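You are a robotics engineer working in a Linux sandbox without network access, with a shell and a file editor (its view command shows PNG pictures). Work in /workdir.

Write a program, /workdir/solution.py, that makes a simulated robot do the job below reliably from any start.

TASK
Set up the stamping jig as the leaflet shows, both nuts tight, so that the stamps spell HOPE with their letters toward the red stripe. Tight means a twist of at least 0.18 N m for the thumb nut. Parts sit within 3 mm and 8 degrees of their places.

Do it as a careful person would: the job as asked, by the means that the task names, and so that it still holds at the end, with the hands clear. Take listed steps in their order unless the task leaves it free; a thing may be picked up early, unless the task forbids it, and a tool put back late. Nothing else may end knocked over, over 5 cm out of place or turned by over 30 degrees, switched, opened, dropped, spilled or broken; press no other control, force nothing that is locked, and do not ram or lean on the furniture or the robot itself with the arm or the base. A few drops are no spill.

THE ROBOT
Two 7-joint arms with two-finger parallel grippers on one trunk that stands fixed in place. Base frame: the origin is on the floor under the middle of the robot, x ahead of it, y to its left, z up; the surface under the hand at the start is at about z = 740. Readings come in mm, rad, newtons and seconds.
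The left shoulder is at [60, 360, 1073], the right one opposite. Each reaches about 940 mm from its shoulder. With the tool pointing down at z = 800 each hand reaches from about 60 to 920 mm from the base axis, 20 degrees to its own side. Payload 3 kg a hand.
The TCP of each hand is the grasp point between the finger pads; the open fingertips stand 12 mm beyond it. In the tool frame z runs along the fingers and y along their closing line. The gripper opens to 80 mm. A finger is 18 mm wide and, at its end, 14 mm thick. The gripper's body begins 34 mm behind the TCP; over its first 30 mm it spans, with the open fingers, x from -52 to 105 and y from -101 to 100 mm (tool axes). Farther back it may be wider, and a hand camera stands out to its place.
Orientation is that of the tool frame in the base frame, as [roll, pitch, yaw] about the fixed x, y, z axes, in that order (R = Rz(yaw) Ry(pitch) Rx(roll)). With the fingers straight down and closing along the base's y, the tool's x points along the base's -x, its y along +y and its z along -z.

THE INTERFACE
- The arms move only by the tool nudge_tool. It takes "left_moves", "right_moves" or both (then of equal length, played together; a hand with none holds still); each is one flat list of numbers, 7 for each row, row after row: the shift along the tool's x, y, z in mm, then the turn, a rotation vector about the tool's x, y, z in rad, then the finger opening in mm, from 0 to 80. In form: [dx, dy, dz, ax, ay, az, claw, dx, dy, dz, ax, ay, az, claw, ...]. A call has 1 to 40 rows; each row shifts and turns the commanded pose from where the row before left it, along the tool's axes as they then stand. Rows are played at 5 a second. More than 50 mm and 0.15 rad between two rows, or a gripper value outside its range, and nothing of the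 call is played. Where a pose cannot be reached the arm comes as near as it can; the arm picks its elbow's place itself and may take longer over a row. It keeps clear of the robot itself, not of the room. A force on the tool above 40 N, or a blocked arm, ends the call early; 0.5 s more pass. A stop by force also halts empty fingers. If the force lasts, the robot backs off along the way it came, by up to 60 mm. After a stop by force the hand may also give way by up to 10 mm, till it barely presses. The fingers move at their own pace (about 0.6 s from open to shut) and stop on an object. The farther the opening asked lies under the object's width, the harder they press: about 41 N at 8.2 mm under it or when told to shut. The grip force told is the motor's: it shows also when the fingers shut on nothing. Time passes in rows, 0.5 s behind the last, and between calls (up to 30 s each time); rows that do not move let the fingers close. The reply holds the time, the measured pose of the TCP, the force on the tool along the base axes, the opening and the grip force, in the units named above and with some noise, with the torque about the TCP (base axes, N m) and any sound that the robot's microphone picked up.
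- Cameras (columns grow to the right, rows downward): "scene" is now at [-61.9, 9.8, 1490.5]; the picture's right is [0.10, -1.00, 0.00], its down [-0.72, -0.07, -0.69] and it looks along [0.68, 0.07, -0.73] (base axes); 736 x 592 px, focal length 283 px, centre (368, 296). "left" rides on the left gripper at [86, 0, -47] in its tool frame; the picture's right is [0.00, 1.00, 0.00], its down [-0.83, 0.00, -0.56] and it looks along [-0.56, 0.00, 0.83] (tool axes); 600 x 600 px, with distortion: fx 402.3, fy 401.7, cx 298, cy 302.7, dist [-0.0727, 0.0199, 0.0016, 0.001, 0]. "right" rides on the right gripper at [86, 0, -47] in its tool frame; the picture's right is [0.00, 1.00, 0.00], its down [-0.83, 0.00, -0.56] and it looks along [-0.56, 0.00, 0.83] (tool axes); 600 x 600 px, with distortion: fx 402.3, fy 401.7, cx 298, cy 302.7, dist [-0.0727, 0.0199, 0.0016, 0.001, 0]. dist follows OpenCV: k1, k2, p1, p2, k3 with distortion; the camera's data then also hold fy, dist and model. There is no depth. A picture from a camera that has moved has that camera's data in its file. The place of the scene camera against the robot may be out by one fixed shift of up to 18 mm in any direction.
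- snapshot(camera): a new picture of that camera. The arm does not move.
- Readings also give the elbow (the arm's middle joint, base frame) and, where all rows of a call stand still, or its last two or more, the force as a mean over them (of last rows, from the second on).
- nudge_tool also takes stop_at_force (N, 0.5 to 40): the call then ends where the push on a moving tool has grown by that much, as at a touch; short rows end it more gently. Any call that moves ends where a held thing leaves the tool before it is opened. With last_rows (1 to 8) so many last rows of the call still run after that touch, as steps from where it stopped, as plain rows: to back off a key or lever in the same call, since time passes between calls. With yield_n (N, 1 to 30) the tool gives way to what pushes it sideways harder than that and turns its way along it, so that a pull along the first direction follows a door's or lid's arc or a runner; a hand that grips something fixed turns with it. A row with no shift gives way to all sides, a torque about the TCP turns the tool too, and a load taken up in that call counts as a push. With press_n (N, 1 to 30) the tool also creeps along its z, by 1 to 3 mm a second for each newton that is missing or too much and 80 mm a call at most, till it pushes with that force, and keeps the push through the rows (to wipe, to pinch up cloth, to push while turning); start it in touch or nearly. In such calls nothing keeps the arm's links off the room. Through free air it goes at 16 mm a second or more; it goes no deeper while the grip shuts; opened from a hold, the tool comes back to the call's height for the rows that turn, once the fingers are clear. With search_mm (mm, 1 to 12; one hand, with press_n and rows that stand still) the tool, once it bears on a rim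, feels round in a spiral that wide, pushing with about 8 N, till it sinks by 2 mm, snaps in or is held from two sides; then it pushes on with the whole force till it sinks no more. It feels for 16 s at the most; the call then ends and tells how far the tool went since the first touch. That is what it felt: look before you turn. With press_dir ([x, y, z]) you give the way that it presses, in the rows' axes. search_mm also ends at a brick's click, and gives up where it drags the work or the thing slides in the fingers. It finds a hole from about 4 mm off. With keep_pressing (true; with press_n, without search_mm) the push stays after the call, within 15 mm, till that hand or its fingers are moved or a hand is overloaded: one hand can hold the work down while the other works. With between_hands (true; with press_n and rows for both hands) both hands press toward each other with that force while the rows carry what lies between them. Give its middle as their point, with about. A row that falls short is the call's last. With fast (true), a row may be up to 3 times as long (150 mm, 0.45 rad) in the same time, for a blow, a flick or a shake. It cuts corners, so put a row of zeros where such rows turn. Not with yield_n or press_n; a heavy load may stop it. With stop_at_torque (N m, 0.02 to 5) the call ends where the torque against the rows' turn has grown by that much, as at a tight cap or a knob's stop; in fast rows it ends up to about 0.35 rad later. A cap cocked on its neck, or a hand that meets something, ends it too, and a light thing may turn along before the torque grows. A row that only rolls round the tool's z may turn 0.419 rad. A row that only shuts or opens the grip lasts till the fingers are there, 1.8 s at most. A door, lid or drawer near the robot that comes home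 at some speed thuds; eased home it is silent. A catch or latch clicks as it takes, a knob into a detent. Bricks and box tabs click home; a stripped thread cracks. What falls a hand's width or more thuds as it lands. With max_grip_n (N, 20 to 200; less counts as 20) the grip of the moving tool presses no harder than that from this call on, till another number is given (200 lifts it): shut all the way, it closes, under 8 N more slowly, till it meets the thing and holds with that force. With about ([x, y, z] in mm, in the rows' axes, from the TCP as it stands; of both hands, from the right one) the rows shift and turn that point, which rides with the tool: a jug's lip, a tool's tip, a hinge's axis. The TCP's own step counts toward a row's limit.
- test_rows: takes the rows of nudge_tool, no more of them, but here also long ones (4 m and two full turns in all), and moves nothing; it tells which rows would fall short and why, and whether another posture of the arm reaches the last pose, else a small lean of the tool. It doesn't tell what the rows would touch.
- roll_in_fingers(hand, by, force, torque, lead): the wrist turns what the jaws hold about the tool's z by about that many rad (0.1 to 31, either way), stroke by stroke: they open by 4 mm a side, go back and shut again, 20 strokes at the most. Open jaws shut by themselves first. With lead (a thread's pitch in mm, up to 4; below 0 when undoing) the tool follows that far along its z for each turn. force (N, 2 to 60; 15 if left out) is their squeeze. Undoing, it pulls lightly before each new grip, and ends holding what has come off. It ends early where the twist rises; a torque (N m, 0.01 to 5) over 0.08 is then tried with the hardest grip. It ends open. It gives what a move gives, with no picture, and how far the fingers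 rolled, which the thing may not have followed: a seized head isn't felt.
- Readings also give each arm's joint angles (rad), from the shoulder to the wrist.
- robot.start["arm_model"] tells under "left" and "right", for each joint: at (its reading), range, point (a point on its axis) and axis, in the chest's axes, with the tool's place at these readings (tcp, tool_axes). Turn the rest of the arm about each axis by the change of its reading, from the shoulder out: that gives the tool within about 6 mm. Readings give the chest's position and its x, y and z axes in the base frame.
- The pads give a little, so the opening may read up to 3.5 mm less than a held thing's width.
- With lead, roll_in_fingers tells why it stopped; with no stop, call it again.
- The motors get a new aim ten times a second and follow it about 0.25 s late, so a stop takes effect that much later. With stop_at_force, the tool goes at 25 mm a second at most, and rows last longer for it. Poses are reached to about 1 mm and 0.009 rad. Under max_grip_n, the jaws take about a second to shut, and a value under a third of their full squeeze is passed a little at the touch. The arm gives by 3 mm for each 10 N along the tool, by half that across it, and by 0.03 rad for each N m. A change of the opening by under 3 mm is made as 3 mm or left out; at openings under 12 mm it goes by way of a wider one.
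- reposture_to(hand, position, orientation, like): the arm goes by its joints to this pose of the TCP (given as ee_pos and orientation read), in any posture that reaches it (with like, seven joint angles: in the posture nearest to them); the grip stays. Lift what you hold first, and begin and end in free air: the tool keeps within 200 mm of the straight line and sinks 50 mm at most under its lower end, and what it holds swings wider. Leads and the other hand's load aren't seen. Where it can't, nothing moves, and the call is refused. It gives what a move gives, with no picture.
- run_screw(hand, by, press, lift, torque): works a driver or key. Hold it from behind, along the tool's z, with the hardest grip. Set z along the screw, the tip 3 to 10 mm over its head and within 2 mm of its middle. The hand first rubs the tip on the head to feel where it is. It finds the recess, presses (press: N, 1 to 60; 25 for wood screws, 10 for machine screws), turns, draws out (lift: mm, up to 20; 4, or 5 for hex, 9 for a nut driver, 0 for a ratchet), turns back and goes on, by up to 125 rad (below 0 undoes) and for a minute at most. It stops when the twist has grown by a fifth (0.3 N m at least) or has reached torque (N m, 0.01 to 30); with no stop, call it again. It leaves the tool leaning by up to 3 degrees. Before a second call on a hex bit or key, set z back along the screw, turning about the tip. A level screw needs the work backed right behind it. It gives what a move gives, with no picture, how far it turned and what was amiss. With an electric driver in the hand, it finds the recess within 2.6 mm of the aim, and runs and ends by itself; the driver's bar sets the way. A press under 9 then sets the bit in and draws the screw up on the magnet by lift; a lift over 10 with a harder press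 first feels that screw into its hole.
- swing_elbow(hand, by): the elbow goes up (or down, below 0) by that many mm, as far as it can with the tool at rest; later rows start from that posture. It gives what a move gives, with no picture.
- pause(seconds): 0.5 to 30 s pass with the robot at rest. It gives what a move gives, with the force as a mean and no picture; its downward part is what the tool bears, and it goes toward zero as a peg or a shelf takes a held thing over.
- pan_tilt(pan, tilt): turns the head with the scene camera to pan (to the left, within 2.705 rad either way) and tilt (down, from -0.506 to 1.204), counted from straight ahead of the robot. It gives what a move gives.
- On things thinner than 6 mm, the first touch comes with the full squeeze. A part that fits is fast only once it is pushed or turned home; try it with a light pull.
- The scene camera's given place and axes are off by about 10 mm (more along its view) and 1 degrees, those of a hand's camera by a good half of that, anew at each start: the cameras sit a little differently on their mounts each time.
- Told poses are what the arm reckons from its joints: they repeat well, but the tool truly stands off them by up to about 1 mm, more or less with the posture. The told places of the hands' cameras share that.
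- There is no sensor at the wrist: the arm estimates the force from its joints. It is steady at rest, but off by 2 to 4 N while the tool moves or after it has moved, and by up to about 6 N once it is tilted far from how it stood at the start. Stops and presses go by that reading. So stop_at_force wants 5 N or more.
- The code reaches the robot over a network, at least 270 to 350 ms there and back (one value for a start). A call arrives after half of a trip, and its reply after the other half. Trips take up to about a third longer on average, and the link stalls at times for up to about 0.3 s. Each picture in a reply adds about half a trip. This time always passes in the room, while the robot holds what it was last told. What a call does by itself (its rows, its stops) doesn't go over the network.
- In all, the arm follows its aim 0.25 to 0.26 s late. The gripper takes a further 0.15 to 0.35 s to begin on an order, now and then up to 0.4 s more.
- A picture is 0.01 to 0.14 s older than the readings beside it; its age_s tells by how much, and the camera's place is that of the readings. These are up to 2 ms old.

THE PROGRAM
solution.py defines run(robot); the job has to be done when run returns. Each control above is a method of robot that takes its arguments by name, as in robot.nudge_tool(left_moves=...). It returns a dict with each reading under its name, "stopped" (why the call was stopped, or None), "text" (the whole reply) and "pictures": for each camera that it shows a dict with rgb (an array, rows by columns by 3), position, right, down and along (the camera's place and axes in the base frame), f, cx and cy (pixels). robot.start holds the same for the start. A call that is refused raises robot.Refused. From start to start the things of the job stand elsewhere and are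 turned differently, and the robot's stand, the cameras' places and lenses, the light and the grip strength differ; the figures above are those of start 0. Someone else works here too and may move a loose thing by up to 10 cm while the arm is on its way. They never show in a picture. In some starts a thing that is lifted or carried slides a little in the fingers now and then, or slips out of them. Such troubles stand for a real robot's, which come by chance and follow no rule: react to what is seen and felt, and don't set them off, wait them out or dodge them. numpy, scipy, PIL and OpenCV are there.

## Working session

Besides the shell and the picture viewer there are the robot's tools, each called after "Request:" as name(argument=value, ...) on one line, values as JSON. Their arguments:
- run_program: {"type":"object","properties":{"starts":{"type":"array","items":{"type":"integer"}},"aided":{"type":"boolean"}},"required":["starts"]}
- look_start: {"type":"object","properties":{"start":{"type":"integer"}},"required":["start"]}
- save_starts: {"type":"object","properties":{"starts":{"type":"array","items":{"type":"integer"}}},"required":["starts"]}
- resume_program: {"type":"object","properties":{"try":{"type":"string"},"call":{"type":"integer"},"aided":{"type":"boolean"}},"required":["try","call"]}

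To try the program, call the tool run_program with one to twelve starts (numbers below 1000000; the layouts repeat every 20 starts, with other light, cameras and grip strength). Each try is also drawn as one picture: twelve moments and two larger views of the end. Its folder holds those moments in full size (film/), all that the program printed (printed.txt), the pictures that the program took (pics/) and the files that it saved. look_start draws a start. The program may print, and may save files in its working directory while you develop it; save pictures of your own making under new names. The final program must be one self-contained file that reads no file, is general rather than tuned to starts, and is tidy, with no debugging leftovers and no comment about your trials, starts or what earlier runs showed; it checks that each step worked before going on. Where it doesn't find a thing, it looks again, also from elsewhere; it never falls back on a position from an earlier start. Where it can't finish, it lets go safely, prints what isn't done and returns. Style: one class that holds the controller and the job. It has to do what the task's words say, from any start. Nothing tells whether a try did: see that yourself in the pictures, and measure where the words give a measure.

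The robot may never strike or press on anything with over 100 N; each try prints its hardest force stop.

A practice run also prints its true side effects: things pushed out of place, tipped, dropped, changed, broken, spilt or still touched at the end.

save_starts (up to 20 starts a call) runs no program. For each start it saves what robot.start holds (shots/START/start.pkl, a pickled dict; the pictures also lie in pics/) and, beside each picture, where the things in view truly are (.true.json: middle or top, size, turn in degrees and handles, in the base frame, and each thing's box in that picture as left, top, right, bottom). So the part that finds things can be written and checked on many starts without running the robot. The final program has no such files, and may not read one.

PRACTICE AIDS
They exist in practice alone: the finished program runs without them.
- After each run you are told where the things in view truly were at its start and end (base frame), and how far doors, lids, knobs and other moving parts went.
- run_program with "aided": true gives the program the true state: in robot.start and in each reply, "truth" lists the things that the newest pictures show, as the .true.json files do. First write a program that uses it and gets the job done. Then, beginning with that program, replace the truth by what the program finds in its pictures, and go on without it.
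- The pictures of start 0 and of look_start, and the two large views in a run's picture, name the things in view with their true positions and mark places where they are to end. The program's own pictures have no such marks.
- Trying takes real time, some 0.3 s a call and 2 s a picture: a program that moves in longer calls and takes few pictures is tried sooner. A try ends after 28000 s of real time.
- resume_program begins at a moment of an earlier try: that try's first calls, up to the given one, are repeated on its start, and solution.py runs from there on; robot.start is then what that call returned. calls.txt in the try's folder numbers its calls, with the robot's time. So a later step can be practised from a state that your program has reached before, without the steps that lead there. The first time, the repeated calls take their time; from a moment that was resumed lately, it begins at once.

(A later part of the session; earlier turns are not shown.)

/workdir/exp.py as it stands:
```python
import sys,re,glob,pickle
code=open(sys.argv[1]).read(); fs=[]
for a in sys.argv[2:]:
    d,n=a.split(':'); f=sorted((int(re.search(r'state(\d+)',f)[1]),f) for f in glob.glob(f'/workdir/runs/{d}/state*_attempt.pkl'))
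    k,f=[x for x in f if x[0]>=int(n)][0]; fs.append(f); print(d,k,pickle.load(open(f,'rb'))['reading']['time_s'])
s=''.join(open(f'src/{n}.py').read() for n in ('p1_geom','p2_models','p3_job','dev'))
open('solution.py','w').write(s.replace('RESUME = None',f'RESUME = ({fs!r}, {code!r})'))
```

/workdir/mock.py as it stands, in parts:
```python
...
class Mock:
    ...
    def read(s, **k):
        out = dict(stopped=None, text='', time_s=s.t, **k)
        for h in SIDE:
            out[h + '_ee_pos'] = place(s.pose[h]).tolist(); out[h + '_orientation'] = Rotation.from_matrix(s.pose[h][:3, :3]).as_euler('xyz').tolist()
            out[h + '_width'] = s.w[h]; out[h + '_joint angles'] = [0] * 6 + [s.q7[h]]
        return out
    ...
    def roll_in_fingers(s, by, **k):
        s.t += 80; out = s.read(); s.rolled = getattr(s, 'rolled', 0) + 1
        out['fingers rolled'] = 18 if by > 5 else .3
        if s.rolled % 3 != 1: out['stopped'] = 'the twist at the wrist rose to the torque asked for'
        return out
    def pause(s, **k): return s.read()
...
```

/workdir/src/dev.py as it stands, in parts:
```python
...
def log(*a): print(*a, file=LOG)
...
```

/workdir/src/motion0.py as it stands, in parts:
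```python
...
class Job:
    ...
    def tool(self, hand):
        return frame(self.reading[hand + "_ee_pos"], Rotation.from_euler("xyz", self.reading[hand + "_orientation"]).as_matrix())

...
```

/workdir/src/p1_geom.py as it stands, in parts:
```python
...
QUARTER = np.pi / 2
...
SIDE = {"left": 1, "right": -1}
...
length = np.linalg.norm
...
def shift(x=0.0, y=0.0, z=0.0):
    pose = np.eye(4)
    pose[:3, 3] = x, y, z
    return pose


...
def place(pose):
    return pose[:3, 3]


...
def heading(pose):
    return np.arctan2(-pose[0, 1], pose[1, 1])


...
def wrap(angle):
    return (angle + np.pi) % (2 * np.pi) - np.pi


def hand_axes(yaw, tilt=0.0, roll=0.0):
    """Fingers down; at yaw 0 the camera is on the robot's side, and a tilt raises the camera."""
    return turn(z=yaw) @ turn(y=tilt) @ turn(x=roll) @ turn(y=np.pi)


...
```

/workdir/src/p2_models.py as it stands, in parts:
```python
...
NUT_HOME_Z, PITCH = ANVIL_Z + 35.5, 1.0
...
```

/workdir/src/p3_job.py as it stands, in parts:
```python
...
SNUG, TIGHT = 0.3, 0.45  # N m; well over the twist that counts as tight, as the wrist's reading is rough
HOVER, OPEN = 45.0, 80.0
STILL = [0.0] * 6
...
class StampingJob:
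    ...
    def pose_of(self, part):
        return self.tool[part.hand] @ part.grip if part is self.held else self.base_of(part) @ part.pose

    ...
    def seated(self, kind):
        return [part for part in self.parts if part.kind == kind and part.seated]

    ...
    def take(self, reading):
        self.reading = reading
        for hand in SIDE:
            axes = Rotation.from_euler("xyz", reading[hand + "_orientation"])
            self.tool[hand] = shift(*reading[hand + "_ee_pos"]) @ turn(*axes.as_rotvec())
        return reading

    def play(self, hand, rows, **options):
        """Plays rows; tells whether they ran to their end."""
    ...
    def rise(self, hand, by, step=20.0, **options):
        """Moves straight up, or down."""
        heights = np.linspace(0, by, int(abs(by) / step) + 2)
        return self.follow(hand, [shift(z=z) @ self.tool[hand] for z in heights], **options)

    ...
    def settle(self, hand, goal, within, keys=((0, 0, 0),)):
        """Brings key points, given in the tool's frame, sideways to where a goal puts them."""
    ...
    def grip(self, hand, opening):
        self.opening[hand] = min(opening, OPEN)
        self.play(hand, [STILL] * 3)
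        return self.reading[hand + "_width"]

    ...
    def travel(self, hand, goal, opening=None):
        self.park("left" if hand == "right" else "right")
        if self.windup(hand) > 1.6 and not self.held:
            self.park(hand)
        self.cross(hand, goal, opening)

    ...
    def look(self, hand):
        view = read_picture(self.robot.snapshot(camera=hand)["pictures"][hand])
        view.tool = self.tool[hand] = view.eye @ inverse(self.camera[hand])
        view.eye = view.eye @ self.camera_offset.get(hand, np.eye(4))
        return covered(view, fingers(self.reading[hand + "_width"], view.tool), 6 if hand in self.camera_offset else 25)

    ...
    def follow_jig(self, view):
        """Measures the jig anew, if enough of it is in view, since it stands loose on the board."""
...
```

```bash
cd /workdir && cat > e3.txt <<'EOF'
nut = job.seated("nut")[-1]; hand = nut.hand
around = lambda z, job=job, nut=nut, hand=hand: job.jig @ shift(z=z) @ nut.pose @ hand_axes(-SIDE[hand] * QUARTER)
job.travel(hand, around(HOVER), 44.0); job.follow_jig(job.look(hand)); job.settle(hand, around(1.5), 0.6)
job.grip(hand, 0.0)
def state(job=job, hand=hand, nut=nut):
    r = job.take(job.robot.pause(seconds=1.0)); job.look(hand)
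    p = place(job.pose_of(nut))
    t = min([t for t in job.robot.truth if "nut" in t["name"].split()], key=lambda t, p=p: length(p - t["centre"]))
    return f"hand {np.degrees(heading(job.tool[hand])):.1f} Tz {r[hand + '_wrist_torque'][2]} grip {r[hand + '_finger_force']} nut {t['yaw']}"
log("M", state())
for k in range(16):
    job.play(hand, [[0, 0, 0, 0, 0, 0.015], STILL]); log("M", state())
job.grip(hand, 44.0); log("M", state()); job.rise(hand, HOVER)
EOF
for s in 117 120; do grep -n -E "> attempt|> tighten" runs/034_start$s/log.txt | grep -A1 tighten | tail -1; done
```

```text
507:> attempt #261
363:> attempt #180
```

```bash
cd /workdir && python exp.py e3.txt 034_start117:261 034_start120:180 && grep -c . runs/034_start117/calls.txt && sed -n '259,263p' runs/034_start117/calls.txt && sed -n '178,182p' runs/034_start120/calls.txt
```

```text
034_start117 261 1104.3
034_start120 180 794.9
368
259 1102.1 s nudge_tool
260 1104.3 s nudge_tool
261 1104.6 s snapshot
262 1107.3 s nudge_tool
263 1109.3 s nudge_tool
178 792.6 s nudge_tool
179 794.9 s nudge_tool
180 795.2 s snapshot
181 798.5 s nudge_tool
182 800.3 s nudge_tool
```

Request:
resume_program(try="034_start117", call=261, aided=true)

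```text
start 117: the program ran to its end; ended at 1179 s after 62 calls; force stops 0; side effects: none; picture: runs/035_start117/film.png
truly, at the start (base frame, mm): brass name plate middle [562.0, 140.0, 760.0], turned -90.0 degrees; stamp guide middle [632.0, 140.0, 759.0], turned -90.0 degrees; blue letter stamp middle [652.0, -255.0, 785.0], turned -90.0 degrees; yellow letter stamp middle [652.0, -175.0, 785.0], turned -90.0 degrees; green letter stamp middle [652.0, -295.0, 785.0], turned -90.0 degrees; orange letter stamp middle [652.0, -215.0, 785.0], turned -90.0 degrees; thumb nut middle [619.0, -251.0, 756.0], turned 6.0 degrees; thumb nut middle [546.0, -326.0, 756.0], turned 55.0 degrees; stamping jig middle [587.0, -50.0, 777.0], turned -90.0 degrees; brown job board middle [617.0, -50.0, 755.0], turned -90.0 degrees; pendant box middle [472.0, -660.0, 749.0], turned -86.0 degrees; wax tin middle [562.0, -660.0, 748.0], turned -90.0 degrees; stamping jig leaflet middle [902.0, -22.0, 873.0], turned -86.0 degrees; teal mailer left inner wall middle [382.0, -686.0, 741.0], turned to -0.0 degrees (shut 90.0, open 0.0)
truly, at the end (base frame, mm): brass name plate middle [586.0, -51.0, 778.0], turned -90.0 degrees; stamp guide middle [586.0, -51.0, 788.0], turned -90.0 degrees; blue letter stamp middle [652.0, -255.0, 785.0], turned -90.0 degrees; yellow letter stamp middle [652.0, -175.0, 785.0], turned -90.0 degrees; green letter stamp middle [652.0, -295.0, 785.0], turned -90.0 degrees; orange letter stamp middle [652.0, -215.0, 785.0], turned -90.0 degrees; thumb nut middle [586.0, 9.0, 805.0], turned -77.0 degrees; thumb nut middle [586.0, -111.0, 805.0], turned 43.0 degrees; stamping jig middle [586.0, -51.0, 777.0], turned -90.0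 degrees; brown job board middle [617.0, -50.0, 755.0], turned -90.0 degrees; stamping jig leaflet middle [902.0, -22.0, 873.0], turned -86.0 degrees
truly, parts that move: teal mailer left inner wall turns from 90 (shut) to 0 (open) degrees: -0 at the start, -0 to -0 on the way, -0 at the end; teal mailer left wall top turns from 90 (shut) to 0 (open) degrees: -0 at the start, -0 to -0 on the way, -0 at the end; teal mailer left outer wall turns from 90 (shut) to 0 (open) degrees: -0 at the start, -0 to -0 on the way, -0 at the end; teal mailer left back ear turns from 90 (shut) to 0 (open) degrees: 0 at the start, 0 to 0 on the way, 0 at the end; teal mailer left front ear turns from 90 (shut) to 0 (open) degrees: -0 at the start, -0 to -0 on the way, -0 at the end; teal mailer left lid wing turns from 90 (shut) to 0 (open) degrees: 0 at the start, 0 to 0 on the way, 0 at the end
```

Request:
resume_program(try="034_start120", call=180, aided=true)

```text
start 120: the program ran to its end; ended at 871 s after 62 calls; force stops 0; side effects: none; picture: runs/036_start120/film.png
truly, at the start (base frame, mm): brass name plate middle [612.0, 240.0, 760.0], turned -90.0 degrees; stamp guide middle [570.0, 100.0, 759.0], turned -88.0 degrees; blue letter stamp middle [702.0, -155.0, 785.0], turned -90.0 degrees; yellow letter stamp middle [702.0, -75.0, 785.0], turned -90.0 degrees; green letter stamp middle [702.0, -195.0, 785.0], turned -90.0 degrees; orange letter stamp middle [702.0, -115.0, 785.0], turned -90.0 degrees; thumb nut middle [767.0, -203.0, 756.0], turned 167.0 degrees; thumb nut middle [649.0, -223.0, 756.0], turned 60.0 degrees; stamping jig middle [637.0, 50.0, 777.0], turned -90.0 degrees; wax tin middle [612.0, -560.0, 748.0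], turned -90.0 degrees; pendant box middle [522.0, -560.0, 749.0], turned -86.0 degrees; brown job board middle [667.0, 50.0, 755.0], turned -90.0 degrees; teal mailer left inner wall middle [432.0, -586.0, 741.0], turned to -0.0 degrees (shut 90.0, open 0.0); teal mailer left lid wing middle [587.0, -664.0, 741.0], turned to 0.0 degrees (shut 90.0, open 0.0); teal mailer left wall top middle [432.0, -615.0, 741.0], turned to -0.0 degrees (shut 90.0, open 0.0)
truly, at the end (base frame, mm): brass name plate middle [636.0, 50.0, 778.0], turned -90.0 degrees; stamp guide middle [635.0, 51.0, 788.0], turned -90.0 degrees; blue letter stamp middle [702.0, -155.0, 785.0], turned -90.0 degrees; yellow letter stamp middle [702.0, -75.0, 785.0], turned -90.0 degrees; green letter stamp middle [702.0, -195.0, 785.0], turned -90.0 degrees; orange letter stamp middle [702.0, -115.0, 785.0], turned -90.0 degrees; thumb nut middle [636.0, -10.0, 805.0], turned 124.0 degrees; thumb nut middle [636.0, 110.0, 805.0], turned 77.0 degrees; stamping jig middle [636.0, 50.0, 777.0], turned -90.0 degrees; brown job board middle [667.0, 50.0, 755.0], turned -90.0 degrees; stamping jig leaflet middle [921.0, 135.0, 873.0], turned -97.0 degrees
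truly, parts that move: teal mailer left inner wall turns from 90 (shut) to 0 (open) degrees: -0 at the start, -0 to -0 on the way, -0 at the end; teal mailer left lid wing turns from 90 (shut) to 0 (open) degrees: 0 at the start, 0 to 0 on the way, 0 at the end; teal mailer left wall top turns from 90 (shut) to 0 (open) degrees: -0 at the start, -0 to -0 on the way, -0 at the end; teal mailer left outer wall turns from 90 (shut) to 0 (open) degrees: -0 at the start, -0 to -0 on the way, -0 at the end; teal mailer left front ear turns from 90 (shut) to 0 (open) degrees: -0 at the start, -0 to -0 on the way, -0 at the end; teal mailer left back ear turns from 90 (shut) to 0 (open) degrees: 0 at the start, 0 to 0 on the way, 0 at the end
```

```bash
cd /workdir && paste <(grep "^M" runs/035_start117/log.txt) <(grep "^M" runs/036_start120/log.txt) | column -t
```

```text
bash: column: command not found
```

```bash
cd /workdir && paste <(grep "^M" runs/035_start117/log.txt) <(grep "^M" runs/036_start120/log.txt)
```

```text
M hand 90.2 Tz -0.05 grip 19.9 nut -75.0	M hand 89.7 Tz -0.05 grip 20.9 nut 126.0
M hand 89.7 Tz 0.14 grip 20.1 nut -75.0	M hand 89.3 Tz 0.04 grip 21.2 nut 126.0
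M hand 88.8 Tz 0.06 grip 19.9 nut -75.0	M hand 88.2 Tz 0.12 grip 21.1 nut 126.0
M hand 88.0 Tz 0.07 grip 19.8 nut -75.0	M hand 87.4 Tz 0.05 grip 20.7 nut 126.0
M hand 87.2 Tz -0.01 grip 20.3 nut -76.0	M hand 86.5 Tz 0.08 grip 20.7 nut 126.0
M hand 86.4 Tz 0.07 grip 20.1 nut -76.0	M hand 85.6 Tz -0.05 grip 20.8 nut 126.0
M hand 85.6 Tz 0.15 grip 19.8 nut -76.0	M hand 84.7 Tz -0.01 grip 21.0 nut 126.0
M hand 84.8 Tz 0.1 grip 20.1 nut -76.0	M hand 84.2 Tz -0.02 grip 20.7 nut 126.0
M hand 83.8 Tz 0.1 grip 19.3 nut -76.0	M hand 83.3 Tz 0.07 grip 20.8 nut 126.0
M hand 83.0 Tz 0.09 grip 20.0 nut -77.0	M hand 82.4 Tz 0.14 grip 20.5 nut 126.0
M hand 82.1 Tz 0.18 grip 19.6 nut -77.0	M hand 81.5 Tz 0.2 grip 21.5 nut 126.0
M hand 81.3 Tz 0.16 grip 20.4 nut -77.0	M hand 80.6 Tz 0.17 grip 21.4 nut 126.0
M hand 80.5 Tz 0.02 grip 20.1 nut -77.0	M hand 79.8 Tz 0.1 grip 20.8 nut 126.0
M hand 79.6 Tz -0.03 grip 20.2 nut -77.0	M hand 78.9 Tz 0.1 grip 20.5 nut 125.0
M hand 78.5 Tz 0.0 grip 20.3 nut -77.0	M hand 78.0 Tz 0.13 grip 20.9 nut 125.0
M hand 77.7 Tz -0.03 grip 19.9 nut -77.0	M hand 77.2 Tz 0.12 grip 21.1 nut 125.0
M hand 76.8 Tz -0.13 grip 20.1 nut -77.0	M hand 76.4 Tz 0.17 grip 21.0 nut 124.0
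M hand 76.8 Tz -0.18 grip 0.2 nut -77.0	M hand 76.4 Tz 0.02 grip 0.1 nut 124.0
```

```bash
cd /workdir && python - <<'EOF'
import glob,re,collections
import numpy as np
seen={}
for d in sorted(glob.glob('runs/0*_start*')):
    try: L=open(d+'/log.txt').read()
    except: continue
    f=collections.defaultdict(list)
    for m in re.finditer(r"nudge ([lr]) .* w([\d.]+)/([\d.]+) q",L):
        if 20<float(m[2])<28 and float(m[3])>5: f[m[1]].append(float(m[3]))
    if f: seen[int(d.split('start')[1])]={h:round(float(np.median(v))) for h,v in f.items()}
print(seen)
EOF
ls e*.txt; grep -l "^M\|Tz" runs/0[012]*/log.txt runs/0[012]*/printed.txt 2>/dev/null | head; grep -n -i "twist\|torque" keep/*/*.py | head -5
```

```text
{1: {'l': 29, 'r': 29}, 3: {'l': 28, 'r': 28}, 6: {'l': 35}, 7: {'l': 22, 'r': 22}, 21: {'l': 23}, 22: {'l': 31, 'r': 31}, 23: {'r': 43}, 25: {'l': 42, 'r': 42}, 26: {'l': 43, 'r': 43}, 27: {'l': 24, 'r': 24}, 34: {'l': 34, 'r': 34}, 37: {'l': 23, 'r': 23}, 20: {'l': 40, 'r': 40}, 24: {'l': 36, 'r': 36}, 28: {'l': 40, 'r': 40}, 29: {'l': 39, 'r': 39}, 30: {'l': 33, 'r': 33}, 31: {'l': 45, 'r': 45}, 32: {'l': 33, 'r': 33}, 33: {'l': 38, 'r': 38}, 35: {'l': 21, 'r': 21}, 36: {'l': 24, 'r': 24}, 38: {'l': 34, 'r': 34}, 39: {'l': 22, 'r': 22}, 41: {'l': 20, 'r': 20}, 42: {'l': 31, 'r': 31}, 43: {'l': 27}, 45: {'l': 37, 'r': 37}, 46: {'l': 28, 'r': 28}, 47: {'l': 23, 'r': 23}, 48: {'l': 41, 'r': 41}, 49: {'l': 33, 'r': 33}, 54: {'l': 21, 'r': 21}, 55: {'l': 39, 'r': 39}, 57: {'l': 28, 'r': 28}, 58: {'l': 33, 'r': 33}, 60: {'l': 38, 'r': 38}, 61: {'l': 41, 'r': 41}, 63: {'r': 26}, 64: {'l': 35, 'r': 35}, 66: {'l': 33, 'r': 33}, 69: {'l': 29, 'r': 29}, 70: {'l': 39, 'r': 39}, 72: {'l': 35, 'r': 35}, 73: {'l': 26}, 75: {'r': 33}, 76: {'l': 30}, 78: {'l': 28, 'r': 28},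 79: {'l': 32, 'r': 32}, 109: {'l': 29, 'r': 29}, 110: {'l': 41, 'r': 41}, 111: {'l': 41, 'r': 41}, 112: {'l': 37, 'r': 37}, 113: {'l': 25, 'r': 25}, 114: {'l': 39, 'r': 39}, 115: {'l': 40, 'r': 40}, 116: {'l': 41, 'r': 41}, 117: {'r': 20}, 118: {'l': 25, 'r': 25}, 119: {'l': 42, 'r': 42}, 120: {'r': 21}}
e1.txt
e2.txt
e3.txt
keep/src014/dev.py:27:                log(f"        #{s.n} t{s.t} {name[:5]} {h[0]} rows{len(kw.get(h + '_moves', [])) // 7} {o or ''} p{out[h + '_ee_pos']} F{out[h + '_force']} T{out[h + '_wrist_torque']} w{out[h + '_width']}/{out[h + '_finger_force']} q7 {out[h + '_joint angles'][6]}", (out["stopped"] or "")[:70], ex or "")
keep/src014/p1_geom.py:49:def twist(pose):
keep/src014/p3_job.py:6:TORQUE = 0.3
keep/src014/p3_job.py:72:            tipping = twist(inverse(upright) @ turn(z=-end_yaw) @ goal)
keep/src014/p3_job.py:82:        return self.play(hand, [[*place(step), *twist(step)] for step in steps], **options)
```

```bash
cd /workdir && python - <<'EOF'
s=open('e3.txt').read()
s=s[:s.index('log("M", state())')]+'''log("M start", state())
for name, step, count in (("undo", -0.035, 34), ("redo", 0.026, 64)):
    for k in range(count):
        job.play(hand, [[0, 0, 0, 0, 0, step], STILL]); log("M", name, state())
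    job.grip(hand, 44.0); log("M open", state()); job.grip(hand, 0.0); log("M shut", state())
job.grip(hand, 44.0); job.rise(hand, HOVER)
'''
open('e4.txt','w').write(s)
EOF
python exp.py e4.txt 034_start117:261 034_start120:180
```

```text
034_start117 261 1104.3
034_start120 180 794.9
```

Request:
resume_program(try="034_start117", call=261, aided=true)

```text
start 117: the program ran to its end; ended at 1479 s after 318 calls; force stops 0; side effects: none; picture: runs/037_start117/film.png
truly, at the start (base frame, mm): brass name plate middle [562.0, 140.0, 760.0], turned -90.0 degrees; stamp guide middle [632.0, 140.0, 759.0], turned -90.0 degrees; blue letter stamp middle [652.0, -255.0, 785.0], turned -90.0 degrees; yellow letter stamp middle [652.0, -175.0, 785.0], turned -90.0 degrees; green letter stamp middle [652.0, -295.0, 785.0], turned -90.0 degrees; orange letter stamp middle [652.0, -215.0, 785.0], turned -90.0 degrees; thumb nut middle [619.0, -251.0, 756.0], turned 6.0 degrees; thumb nut middle [546.0, -326.0, 756.0], turned 55.0 degrees; stamping jig middle [587.0, -50.0, 777.0], turned -90.0 degrees; brown job board middle [617.0, -50.0, 755.0], turned -90.0 degrees; pendant box middle [472.0, -660.0, 749.0], turned -86.0 degrees; wax tin middle [562.0, -660.0, 748.0], turned -90.0 degrees; stamping jig leaflet middle [902.0, -22.0, 873.0], turned -86.0 degrees; teal mailer left inner wall middle [382.0, -686.0, 741.0], turned to -0.0 degrees (shut 90.0, open 0.0)
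truly, at the end (base frame, mm): brass name plate middle [586.0, -51.0, 778.0], turned -90.0 degrees; stamp guide middle [586.0, -51.0, 788.0], turned -90.0 degrees; blue letter stamp middle [652.0, -255.0, 785.0], turned -90.0 degrees; yellow letter stamp middle [652.0, -175.0, 785.0], turned -90.0 degrees; green letter stamp middle [652.0, -295.0, 785.0], turned -90.0 degrees; orange letter stamp middle [652.0, -215.0, 785.0], turned -90.0 degrees; thumb nut middle [586.0, 9.0, 805.0], turned -74.0 degrees; thumb nut middle [586.0, -111.0, 805.0], turned 43.0 degrees; stamping jig middle [586.0, -51.0, 777.0], turned -90.0 degrees; brown job board middle [617.0, -50.0, 755.0], turned -90.0 degrees; stamping jig leaflet middle [902.0, -22.0, 873.0], turned -86.0 degrees
truly, parts that move: teal mailer left inner wall turns from 90 (shut) to 0 (open) degrees: -0 at the start, -0 to -0 on the way, -0 at the end
```

Request:
resume_program(try="034_start120", call=180, aided=true)

```text
start 120: the program ran to its end; ended at 1174 s after 316 calls; force stops 0; side effects: none; picture: runs/038_start120/film.png
truly, at the start (base frame, mm): brass name plate middle [612.0, 240.0, 760.0], turned -90.0 degrees; stamp guide middle [570.0, 100.0, 759.0], turned -88.0 degrees; blue letter stamp middle [702.0, -155.0, 785.0], turned -90.0 degrees; yellow letter stamp middle [702.0, -75.0, 785.0], turned -90.0 degrees; green letter stamp middle [702.0, -195.0, 785.0], turned -90.0 degrees; orange letter stamp middle [702.0, -115.0, 785.0], turned -90.0 degrees; thumb nut middle [767.0, -203.0, 756.0], turned 167.0 degrees; thumb nut middle [649.0, -223.0, 756.0], turned 60.0 degrees; stamping jig middle [637.0, 50.0, 777.0], turned -90.0 degrees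; wax tin middle [612.0, -560.0, 748.0], turned -90.0 degrees; pendant box middle [522.0, -560.0, 749.0], turned -86.0 degrees; brown job board middle [667.0, 50.0, 755.0], turned -90.0 degrees; teal mailer left inner wall middle [432.0, -586.0, 741.0], turned to -0.0 degrees (shut 90.0, open 0.0); teal mailer left lid wing middle [587.0, -664.0, 741.0], turned to 0.0 degrees (shut 90.0, open 0.0); teal mailer left wall top middle [432.0, -615.0, 741.0], turned to -0.0 degrees (shut 90.0, open 0.0)
truly, at the end (base frame, mm): brass name plate middle [635.0, 49.0, 778.0], turned -90.0 degrees; stamp guide middle [635.0, 51.0, 788.0], turned -90.0 degrees; blue letter stamp middle [702.0, -155.0, 785.0], turned -90.0 degrees; yellow letter stamp middle [702.0, -75.0, 785.0], turned -90.0 degrees; green letter stamp middle [702.0, -195.0, 785.0], turned -90.0 degrees; orange letter stamp middle [702.0, -115.0, 785.0], turned -90.0 degrees; thumb nut middle [635.0, -10.0, 805.0], turned 124.0 degrees; thumb nut middle [636.0, 110.0, 805.0], turned 77.0 degrees; stamping jig middle [636.0, 50.0, 777.0], turned -90.0 degrees; brown job board middle [667.0, 50.0, 755.0], turned -90.0 degrees; stamping jig leaflet middle [921.0, 135.0, 873.0], turned -97.0 degrees
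truly, parts that move: teal mailer left inner wall turns from 90 (shut) to 0 (open) degrees: -0 at the start, -0 to -0 on the way, -0 at the end; teal mailer left lid wing turns from 90 (shut) to 0 (open) degrees: 0 at the start, 0 to 0 on the way, 0 at the end; teal mailer left wall top turns from 90 (shut) to 0 (open) degrees: -0 at the start, -0 to -0 on the way, -0 at the end
```

```bash
cd /workdir && python - <<'EOF'
for d in ('037_start117','038_start120'):
    print(d)
    rows=[l.split() for l in open(f'runs/{d}/log.txt') if l.startswith('M ')]
    last=None
    for r in rows:
        if r[1]!=last: print('\n',r[1],end=': '); last=r[1]
        print(f"({float(r[3]):.0f},{float(r[9]):.0f},{float(r[5]):+.2f})",end=' ')
    print()
EOF
```

```text
037_start117

 start: (90,-75,-0.04) 
 undo: (92,-74,-0.11) (94,-74,-0.20) (96,-74,-0.14) (98,-73,-0.14) (100,-73,-0.19) (102,-73,-0.17) (105,-73,-0.24) (106,-73,-0.17) (108,-72,-0.12) (110,-72,-0.02) (112,-72,-0.03) (115,-72,-0.09) (116,-72,-0.09) (119,-72,-0.19) (121,-72,-0.23) (122,-72,-0.30) (124,-72,-0.22) (126,-71,-0.29) (128,-71,-0.26) (130,-71,-0.21) (132,-70,-0.22) (134,-70,-0.21) (136,-70,-0.09) (139,-70,-0.05) (141,-70,-0.06) (143,-69,-0.04) (145,-69,-0.02) (147,-69,+0.05) (149,-69,-0.03) (151,-69,+0.02) (153,-69,+0.04) (155,-69,+0.04) (157,-69,+0.02) (159,-68,+0.02) 
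 open: (159,-68,+0.10) 
 shut: (159,-68,+0.03) 
 redo: (157,-68,+0.16) (156,-68,+0.05) (154,-69,+0.06) (153,-69,-0.02) (152,-69,-0.04) (150,-69,-0.02) (148,-70,+0.02) (147,-70,+0.03) (146,-70,+0.00) (144,-70,+0.06) (143,-70,+0.05) (141,-70,+0.07) (140,-70,+0.05) (138,-70,+0.09) (136,-70,-0.01) (135,-70,-0.02) (133,-70,-0.09) (132,-70,-0.04) (130,-70,-0.06) (129,-70,-0.15) (127,-70,-0.16) (126,-70,-0.12) (124,-70,-0.04) (123,-70,+0.12) (122,-71,+0.08) (120,-71,+0.08) (119,-71,+0.09) (117,-71,-0.06) (116,-72,+0.05) (114,-72,+0.03) (113,-72,-0.06) (111,-72,-0.04) (110,-72,-0.07) (108,-72,-0.09) (107,-72,-0.02) (105,-72,-0.08) (104,-72,-0.06) (102,-72,-0.04) (101,-72,-0.10) (99,-72,-0.04) (98,-72,-0.11) (96,-72,-0.05) (95,-72,+0.02) (93,-72,+0.16) (92,-72,+0.10) (90,-73,+0.13) (89,-73,+0.09) (87,-73,+0.07) (86,-73,+0.04) (84,-73,+0.13) (83,-74,+0.10) (82,-74,+0.22) (80,-74,+0.03) (78,-74,-0.01) (77,-74,+0.06) (75,-74,+0.01) (74,-74,-0.06) (73,-74,-0.01) (71,-74,-0.11) (69,-74,+0.00) (68,-74,+0.02) (66,-74,+0.02) (65,-74,-0.09) (63,-74,+0.08) 
 open: (63,-74,+0.02) 
 shut: (63,-74,-0.04) 
038_start120

 start: (90,126,-0.03) 
 undo: (92,126,-0.02) (94,126,-0.03) (96,126,+0.03) (98,127,+0.10) (100,127,+0.08) (102,127,+0.16) (104,127,+0.09) (106,127,+0.01) (108,127,+0.11) (110,127,+0.04) (112,127,-0.01) (114,127,-0.16) (116,129,-0.12) (118,131,+0.01) (120,133,-0.02) (122,135,-0.01) (124,137,-0.08) (126,139,+0.07) (128,141,+0.12) (130,143,+0.14) (132,146,+0.25) (134,148,+0.20) (136,150,+0.17) (138,152,+0.17) (140,154,+0.19) (142,156,+0.13) (144,158,+0.12) (146,160,+0.15) (148,162,+0.10) (150,164,+0.07) (152,166,+0.01) (154,168,+0.02) (156,170,-0.03) (158,172,+0.08) 
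 open: (158,172,+0.08) 
 shut: (158,172,+0.08) 
 redo: (157,171,+0.13) (155,169,+0.13) (154,168,+0.20) (152,166,+0.14) (151,165,+0.21) (149,163,+0.23) (148,162,+0.22) (147,160,+0.18) (145,159,+0.17) (144,158,+0.19) (142,156,+0.24) (141,155,+0.23) (139,153,+0.28) (138,152,+0.24) (136,150,+0.27) (135,148,+0.19) (133,147,+0.18) (132,146,+0.16) (130,144,+0.17) (129,143,+0.09) (127,142,+0.15) (126,140,+0.16) (124,139,+0.19) (123,138,+0.12) (121,136,+0.04) (120,135,-0.01) (118,134,+0.04) (117,133,+0.14) (116,131,+0.17) (114,130,+0.19) (113,129,+0.35) (111,128,+0.34) (110,127,+0.34) (108,127,+0.31) (107,127,+0.36) (105,126,+0.36) (104,126,+0.29) (102,126,+0.19) (101,126,+0.21) (99,126,+0.26) (98,126,+0.23) (96,126,+0.21) (95,126,+0.20) (93,126,+0.25) (92,126,+0.28) (90,126,+0.24) (89,126,+0.26) (87,126,+0.12) (85,126,+0.21) (84,126,+0.14) (82,126,+0.19) (81,126,+0.24) (80,125,+0.20) (78,125,+0.33) (77,125,+0.24) (76,124,+0.25) (74,124,+0.25) (72,124,+0.28) (71,124,+0.26) (69,124,+0.33) (68,124,+0.23) (66,124,+0.16) (65,124,+0.13) (63,124,+0.24) 
 open: (63,124,+0.12) 
 shut: (63,124,+0.18) 
```

```bash
cd /workdir && cat > e5.txt <<'EOF'
def main(job):
    nut = job.seated("nut")[-1]; hand = nut.hand
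    def around(z): return job.jig @ shift(z=z) @ nut.pose @ hand_axes(-SIDE[hand] * QUARTER)
    def yaw():
        job.look(hand); p = place(job.pose_of(nut))
        t = min([t for t in job.robot.truth if "nut" in t["name"].split()], key=lambda t: length(p - t["centre"]))
        g = [t for t in job.robot.truth if "guide" in t["name"].split()][0]
        return t["yaw"] - g["yaw"]
    def regrip(**o):
        job.grip(hand, 44.0); job.follow_jig(job.look(hand)); job.settle(hand, around(1.5), 0.6)
        job.opening[hand] = 0.0; job.play(hand, [STILL] * 8, **o)
    def loosen(to):
        regrip(max_grip_n=200)
        for _ in range(8):
            d = wrap(np.radians(y0 + to - yaw()))
            if abs(d) < 0.03: break
            job.play(hand, [[0, 0, 0, 0, 0, -d / 6]] * 6)
    job.travel(hand, around(HOVER), 44.0); regrip(); y0 = yaw(); log("M left at", y0)
    for rep in range(4):
        for thr in (0.12, 0.2, 0.3, 0.4):
            loosen(30); a = yaw() - y0; h = heading(job.tool[hand])
            done = job.play(hand, [[0, 0, 0, 0, 0, 0.018]] * 40, stop_at_torque=thr)
            log("M stop", thr, "from", a, "to", yaw() - y0, "hand", round(np.degrees(h - heading(job.tool[hand])), 1), "ran out" * done, job.reading[hand + "_finger_force"])
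    for cap in (20, 20, 20, 30, 200):
        loosen(40); regrip(max_grip_n=cap); f = job.reading[hand + "_finger_force"]; out = []
        for by, tq in ((6, SNUG), (4, TIGHT), (4, TIGHT)):
            job.grip(hand, 44.0); job.settle(hand, around(1.5), 0.6)
            r = job.take(job.robot.roll_in_fingers(hand=hand, by=by, force=60, torque=tq, lead=PITCH)); out += [(round(r["fingers rolled"], 1), bool(r["stopped"]), yaw() - y0)]
        for step in (0.015, 0.05, 0.15, 0.4):
            regrip(); job.play(hand, [[0, 0, 0, 0, 0, step]] * min(40, int(1.2 / step))); out += [(step, yaw() - y0)]
        log("M cap", cap, f, out)
    job.grip(hand, 44.0); job.rise(hand, HOVER)
main(job)
EOF
n=$(grep -E "> attempt|> tighten" runs/034_start111/log.txt | grep -A1 tighten | tail -1 | sed 's/.*#//'); python exp.py e5.txt 034_start111:$n
```

```text
034_start111 232 829.0
```

Request:
resume_program(try="034_start111", call=232, aided=true)

```text
start 111: the program ran to its end; ended at 1889 s after 483 calls; force stops 0; side effects: none; picture: runs/039_start111/film.png
truly, at the start (base frame, mm): brass name plate middle [712.0, 290.0, 760.0], turned -90.0 degrees; stamp guide middle [782.0, 290.0, 759.0], turned -90.0 degrees; blue letter stamp middle [802.0, -105.0, 785.0], turned -90.0 degrees; yellow letter stamp middle [802.0, -25.0, 785.0], turned -90.0 degrees; green letter stamp middle [802.0, -145.0, 785.0], turned -90.0 degrees; orange letter stamp middle [802.0, -65.0, 785.0], turned -90.0 degrees; thumb nut middle [738.0, -179.0, 756.0], turned 70.0 degrees; thumb nut middle [706.0, -36.0, 756.0], turned 124.0 degrees; stamping jig middle [737.0, 100.0, 777.0], turned -90.0 degrees; brown job board middle [767.0, 100.0, 755.0], turned -90.0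 degrees; teal mailer left inner wall middle [532.0, -536.0, 741.0], turned to -0.0 degrees (shut 90.0, open 0.0); pendant box middle [622.0, -510.0, 749.0], turned -86.0 degrees; teal mailer left wall top middle [532.0, -565.0, 741.0], turned to -0.0 degrees (shut 90.0, open 0.0); teal mailer left front ear middle [455.0, -603.0, 741.0], turned to -0.0 degrees (shut 90.0, open 0.0); teal mailer left outer wall middle [532.0, -595.0, 741.0], turned to -0.0 degrees (shut 90.0, open 0.0); wax tin middle [712.0, -510.0, 748.0], turned -90.0 degrees
truly, at the end (base frame, mm): brass name plate middle [720.0, 103.0, 778.0], turned -80.0 degrees; stamp guide middle [719.0, 104.0, 788.0], turned -80.0 degrees; blue letter stamp middle [802.0, -105.0, 785.0], turned -90.0 degrees; yellow letter stamp middle [802.0, -25.0, 785.0], turned -90.0 degrees; green letter stamp middle [802.0, -145.0, 785.0], turned -90.0 degrees; orange letter stamp middle [802.0, -65.0, 785.0], turned -90.0 degrees; thumb nut middle [710.0, 163.0, 805.0], turned 65.0 degrees; thumb nut middle [730.0, 45.0, 805.0], turned -177.0 degrees; stamping jig middle [720.0, 104.0, 777.0], turned -80.0 degrees; brown job board middle [767.0, 100.0, 755.0], turned -90.0 degrees; teal mailer left front ear middle [455.0, -603.0, 741.0], turned to -0.0 degrees (shut 90.0, open 0.0); teal mailer left inner wall middle [532.0, -536.0, 741.0], turned to -0.0 degrees (shut 90.0, open 0.0); stamping jig leaflet middle [1039.0, 137.0, 873.0], turned -84.0 degrees; teal mailer left wall top middle [532.0, -565.0, 741.0], turned to -0.0 degrees (shut 90.0, open 0.0); teal mailer left outer wall middle [532.0, -595.0, 741.0], turned to -0.0 degrees (shut 90.0, open 0.0); teal mailer front wall middle [454.0, -710.0,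 741.0], turned to 0.0 degrees (shut 90.0, open 0.0)
truly, parts that move: teal mailer left inner wall turns from 90 (shut) to 0 (open) degrees: -0 at the start, -0 to -0 on the way, -0 at the end; teal mailer left wall top turns from 90 (shut) to 0 (open) degrees: -0 at the start, -0 to -0 on the way, -0 at the end; teal mailer left front ear turns from 90 (shut) to 0 (open) degrees: -0 at the start, -0 to -0 on the way, -0 at the end; teal mailer left outer wall turns from 90 (shut) to 0 (open) degrees: -0 at the start, -0 to -0 on the way, -0 at the end; teal mailer front wall turns from 90 (shut) to 0 (open) degrees: 0 at the start, 0 to 0 on the way, 0 at the end; teal mailer left back ear turns from 90 (shut) to 0 (open) degrees: 0 at the start, 0 to 0 on the way, 0 at the end; teal mailer left lid wing turns from 90 (shut) to 0 (open) degrees: 0 at the start, 0 to 0 on the way, 0 at the end
```

```bash
cd /workdir && d=$(ls -d runs/*_start111 | tail -1); grep -E "^M|Error|EXC" $d/log.txt
```

```text
M left at 150.0
M stop 0.12 from 30.0 to 25.0 hand 5.6  41.0
M stop 0.2 from 30.0 to 9.0 hand 20.5  40.7
M stop 0.3 from 30.0 to 13.0 hand 21.8  40.4
M stop 0.4 from 31.0 to 13.0 hand 18.2  40.8
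M stop 0.12 from 30.0 to 29.0 hand 1.1  41.0
M stop 0.2 from 30.0 to 12.0 hand 21.4  40.4
M stop 0.3 from 31.0 to 9.0 hand 24.2  40.9
M stop 0.4 from 30.0 to 10.0 hand 27.1  41.1
M stop 0.12 from 29.0 to 25.0 hand 5.7  40.3
M stop 0.2 from 30.0 to 21.0 hand 9.0  40.8
M stop 0.3 from 30.0 to 27.0 hand 3.1  41.1
M stop 0.4 from 30.0 to 14.0 hand 15.5  41.1
M stop 0.12 from 30.0 to 18.0 hand 11.6  41.4
M stop 0.2 from 30.0 to 17.0 hand 12.5  40.9
M stop 0.3 from 29.0 to 23.0 hand 5.9  41.2
M stop 0.4 from 30.0 to 14.0 hand 15.2  41.1
M cap 20 18.5 [(0.4, True, 8.0), (1.2, True, -1.0), (2.7, True, -2.0), (0.015, -4.0), (0.05, -4.0), (0.15, -4.0), (0.4, -4.0)]
M cap 20 18.9 [(0.4, True, 8.0), (0.2, True, 2.0), (4.0, False, -2.0), (0.015, -3.0), (0.05, -3.0), (0.15, -3.0), (0.4, -3.0)]
M cap 20 19.3 [(0.4, True, 8.0), (1.2, True, -1.0), (0.8, True, -2.0), (0.015, -3.0), (0.05, -3.0), (0.15, -3.0), (0.4, -2.0)]
M cap 30 24.7 [(0.5, True, 4.0), (0.2, True, -1.0), (4.0, False, -3.0), (0.015, -3.0), (0.05, -4.0), (0.15, -4.0), (0.4, -3.0)]
M cap 200 41.5 [(0.4, True, 9.0), (0.2, True, 0.0), (2.7, True, -2.0), (0.015, -4.0), (0.05, -4.0), (0.15, -5.0), (0.4, -5.0)]
```

```bash
cd /workdir && cat > e6.txt <<'EOF'
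def main(job):
    nut = job.seated("nut")[-1]; hand = nut.hand
    def around(z): return job.jig @ shift(z=z) @ nut.pose @ hand_axes(-SIDE[hand] * QUARTER)
    def tz(): return job.reading[hand + "_wrist_torque"][2]
    job.travel(hand, around(HOVER), 44.0); job.follow_jig(job.look(hand)); job.settle(hand, around(1.5), 0.6)
    for rep in range(20):
        for opening in (0.0, 44.0):
            job.grip(hand, opening); a = tz()
            job.play(hand, [[0, 0, 0, 0, 0, 0.1]] * 3); b = tz()
            job.grip(hand, 44.0); c = tz()
            log("M", opening, a, b, c)
            job.play(hand, [[0, 0, 0, 0, 0, -0.1]] * 3)
        if rep % 5 == 4: job.follow_jig(job.look(hand)); job.settle(hand, around(1.5), 0.6)
    job.rise(hand, HOVER)
main(job)
EOF
python exp.py e6.txt 034_start117:261
```

```text
034_start117 261 1104.3
```

Request:
resume_program(try="034_start117", call=261, aided=true)

```text
start 117: the program ran to its end; ended at 1371 s after 181 calls; force stops 0; side effects: none; picture: runs/040_start117/film.png
truly, at the start (base frame, mm): brass name plate middle [562.0, 140.0, 760.0], turned -90.0 degrees; stamp guide middle [632.0, 140.0, 759.0], turned -90.0 degrees; blue letter stamp middle [652.0, -255.0, 785.0], turned -90.0 degrees; yellow letter stamp middle [652.0, -175.0, 785.0], turned -90.0 degrees; green letter stamp middle [652.0, -295.0, 785.0], turned -90.0 degrees; orange letter stamp middle [652.0, -215.0, 785.0], turned -90.0 degrees; thumb nut middle [619.0, -251.0, 756.0], turned 6.0 degrees; thumb nut middle [546.0, -326.0, 756.0], turned 55.0 degrees; stamping jig middle [587.0, -50.0, 777.0], turned -90.0 degrees; brown job board middle [617.0, -50.0, 755.0], turned -90.0 degrees; pendant box middle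 [472.0, -660.0, 749.0], turned -86.0 degrees; wax tin middle [562.0, -660.0, 748.0], turned -90.0 degrees; stamping jig leaflet middle [902.0, -22.0, 873.0], turned -86.0 degrees; teal mailer left inner wall middle [382.0, -686.0, 741.0], turned to -0.0 degrees (shut 90.0, open 0.0)
truly, at the end (base frame, mm): brass name plate middle [586.0, -51.0, 778.0], turned -90.0 degrees; stamp guide middle [586.0, -51.0, 788.0], turned -90.0 degrees; blue letter stamp middle [652.0, -255.0, 785.0], turned -90.0 degrees; yellow letter stamp middle [652.0, -175.0, 785.0], turned -90.0 degrees; green letter stamp middle [652.0, -295.0, 785.0], turned -90.0 degrees; orange letter stamp middle [652.0, -215.0, 785.0], turned -90.0 degrees; thumb nut middle [586.0, 9.0, 805.0], turned -76.0 degrees; thumb nut middle [586.0, -111.0, 805.0], turned 43.0 degrees; stamping jig middle [586.0, -51.0, 777.0], turned -90.0 degrees; brown job board middle [617.0, -50.0, 755.0], turned -90.0 degrees; stamping jig leaflet middle [902.0, -22.0, 873.0], turned -86.0 degrees
truly, parts that move: teal mailer left inner wall turns from 90 (shut) to 0 (open) degrees: -0 at the start, -0 to -0 on the way, -0 at the end
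```

```bash
cd /workdir && d=$(ls -d runs/*_start117 | tail -1); python - $d <<'EOF'
import sys,numpy as np
r=np.array([list(map(float,l.split()[1:])) for l in open(sys.argv[1]+'/log.txt') if l.startswith('M ')])
for o in (0,44):
    x=r[r[:,0]==o]; d=x[:,2]-(x[:,1]+x[:,3])/2
    print(o,len(x),'after twist minus (before+released)/2: mean',d.mean().round(3),'sd',d.std().round(3),'means',x[:,1:].mean(0).round(3))
EOF
```

```text
0 20 after twist minus (before+released)/2: mean 0.078 sd 0.057 means [-0.102 -0.015 -0.083]
44 20 after twist minus (before+released)/2: mean 0.03 sd 0.054 means [-0.09  -0.039 -0.047]
```

```bash
cd /workdir && ls && wc -l src/*.py && cat build.sh && cat src/final.py && cat ed.py
```

```text
__pycache__
base.py
build.sh
c1.npy
cal.pkl
data.py
e1.py
e1.txt
e2.py
e2.txt
e3.py
e3.txt
e4.py
e4.txt
e5.txt
e6.txt
ed.py
exp.py
faults.txt
fp.py
geo.py
keep
layouts.pkl
lg.sh
lk.sh
mc.py
mkfault.py
mklay.py
mock.py
mont.py
o.txt
pics
rp.py
runs
shots
sm.py
solution.py
src
start0
t1.py
t10.py
t11.py
t12.py
t13.py
t14.py
t15.py
t16.py
t17.py
t18.py
t19.py
t2.py
t20.py
t21.py
t22.py
t23.py
t24.py
t25.py
t26.py
t27.py
t28.py
t29.py
t3.py
t30.py
t31.py
t32.py
t33.py
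t34.py
t35.py
t36.py
t4.py
t40.py
t41.py
t42.py
t43.py
t44.py
t45.py
t46.py
t47.py
t5.py
t6.py
t7.py
t8.py
t9.py
v
x1.txt
x2.txt
   85 src/dev.py
    4 src/final.py
  151 src/motion0.py
  341 src/p1_geom.py
  310 src/p2_models.py
  880 src/p3_job.py
 1771 total
cd /workdir/src; cat p1_geom.py p2_models.py p3_job.py ${1:-dev.py} > ../solution.py; python -m py_compile ../solution.py


def run(robot):
    StampingJob(robot).run()
P1,P2,P3='/workdir/src/p1_geom.py','/workdir/src/p2_models.py','/workdir/src/p3_job.py'
def sub(path, old, new):
    s=open(path).read(); assert s.count(old)==1,(path,old,s.count(old)); open(path,'w').write(s.replace(old,new))
def between(path, a, b, new):
    s=open(path).read(); assert s.count(a)==1,(a,s.count(a)); i=s.index(a); j=s.index(b,i+1); open(path,'w').write(s[:i]+new+s[j:])
```

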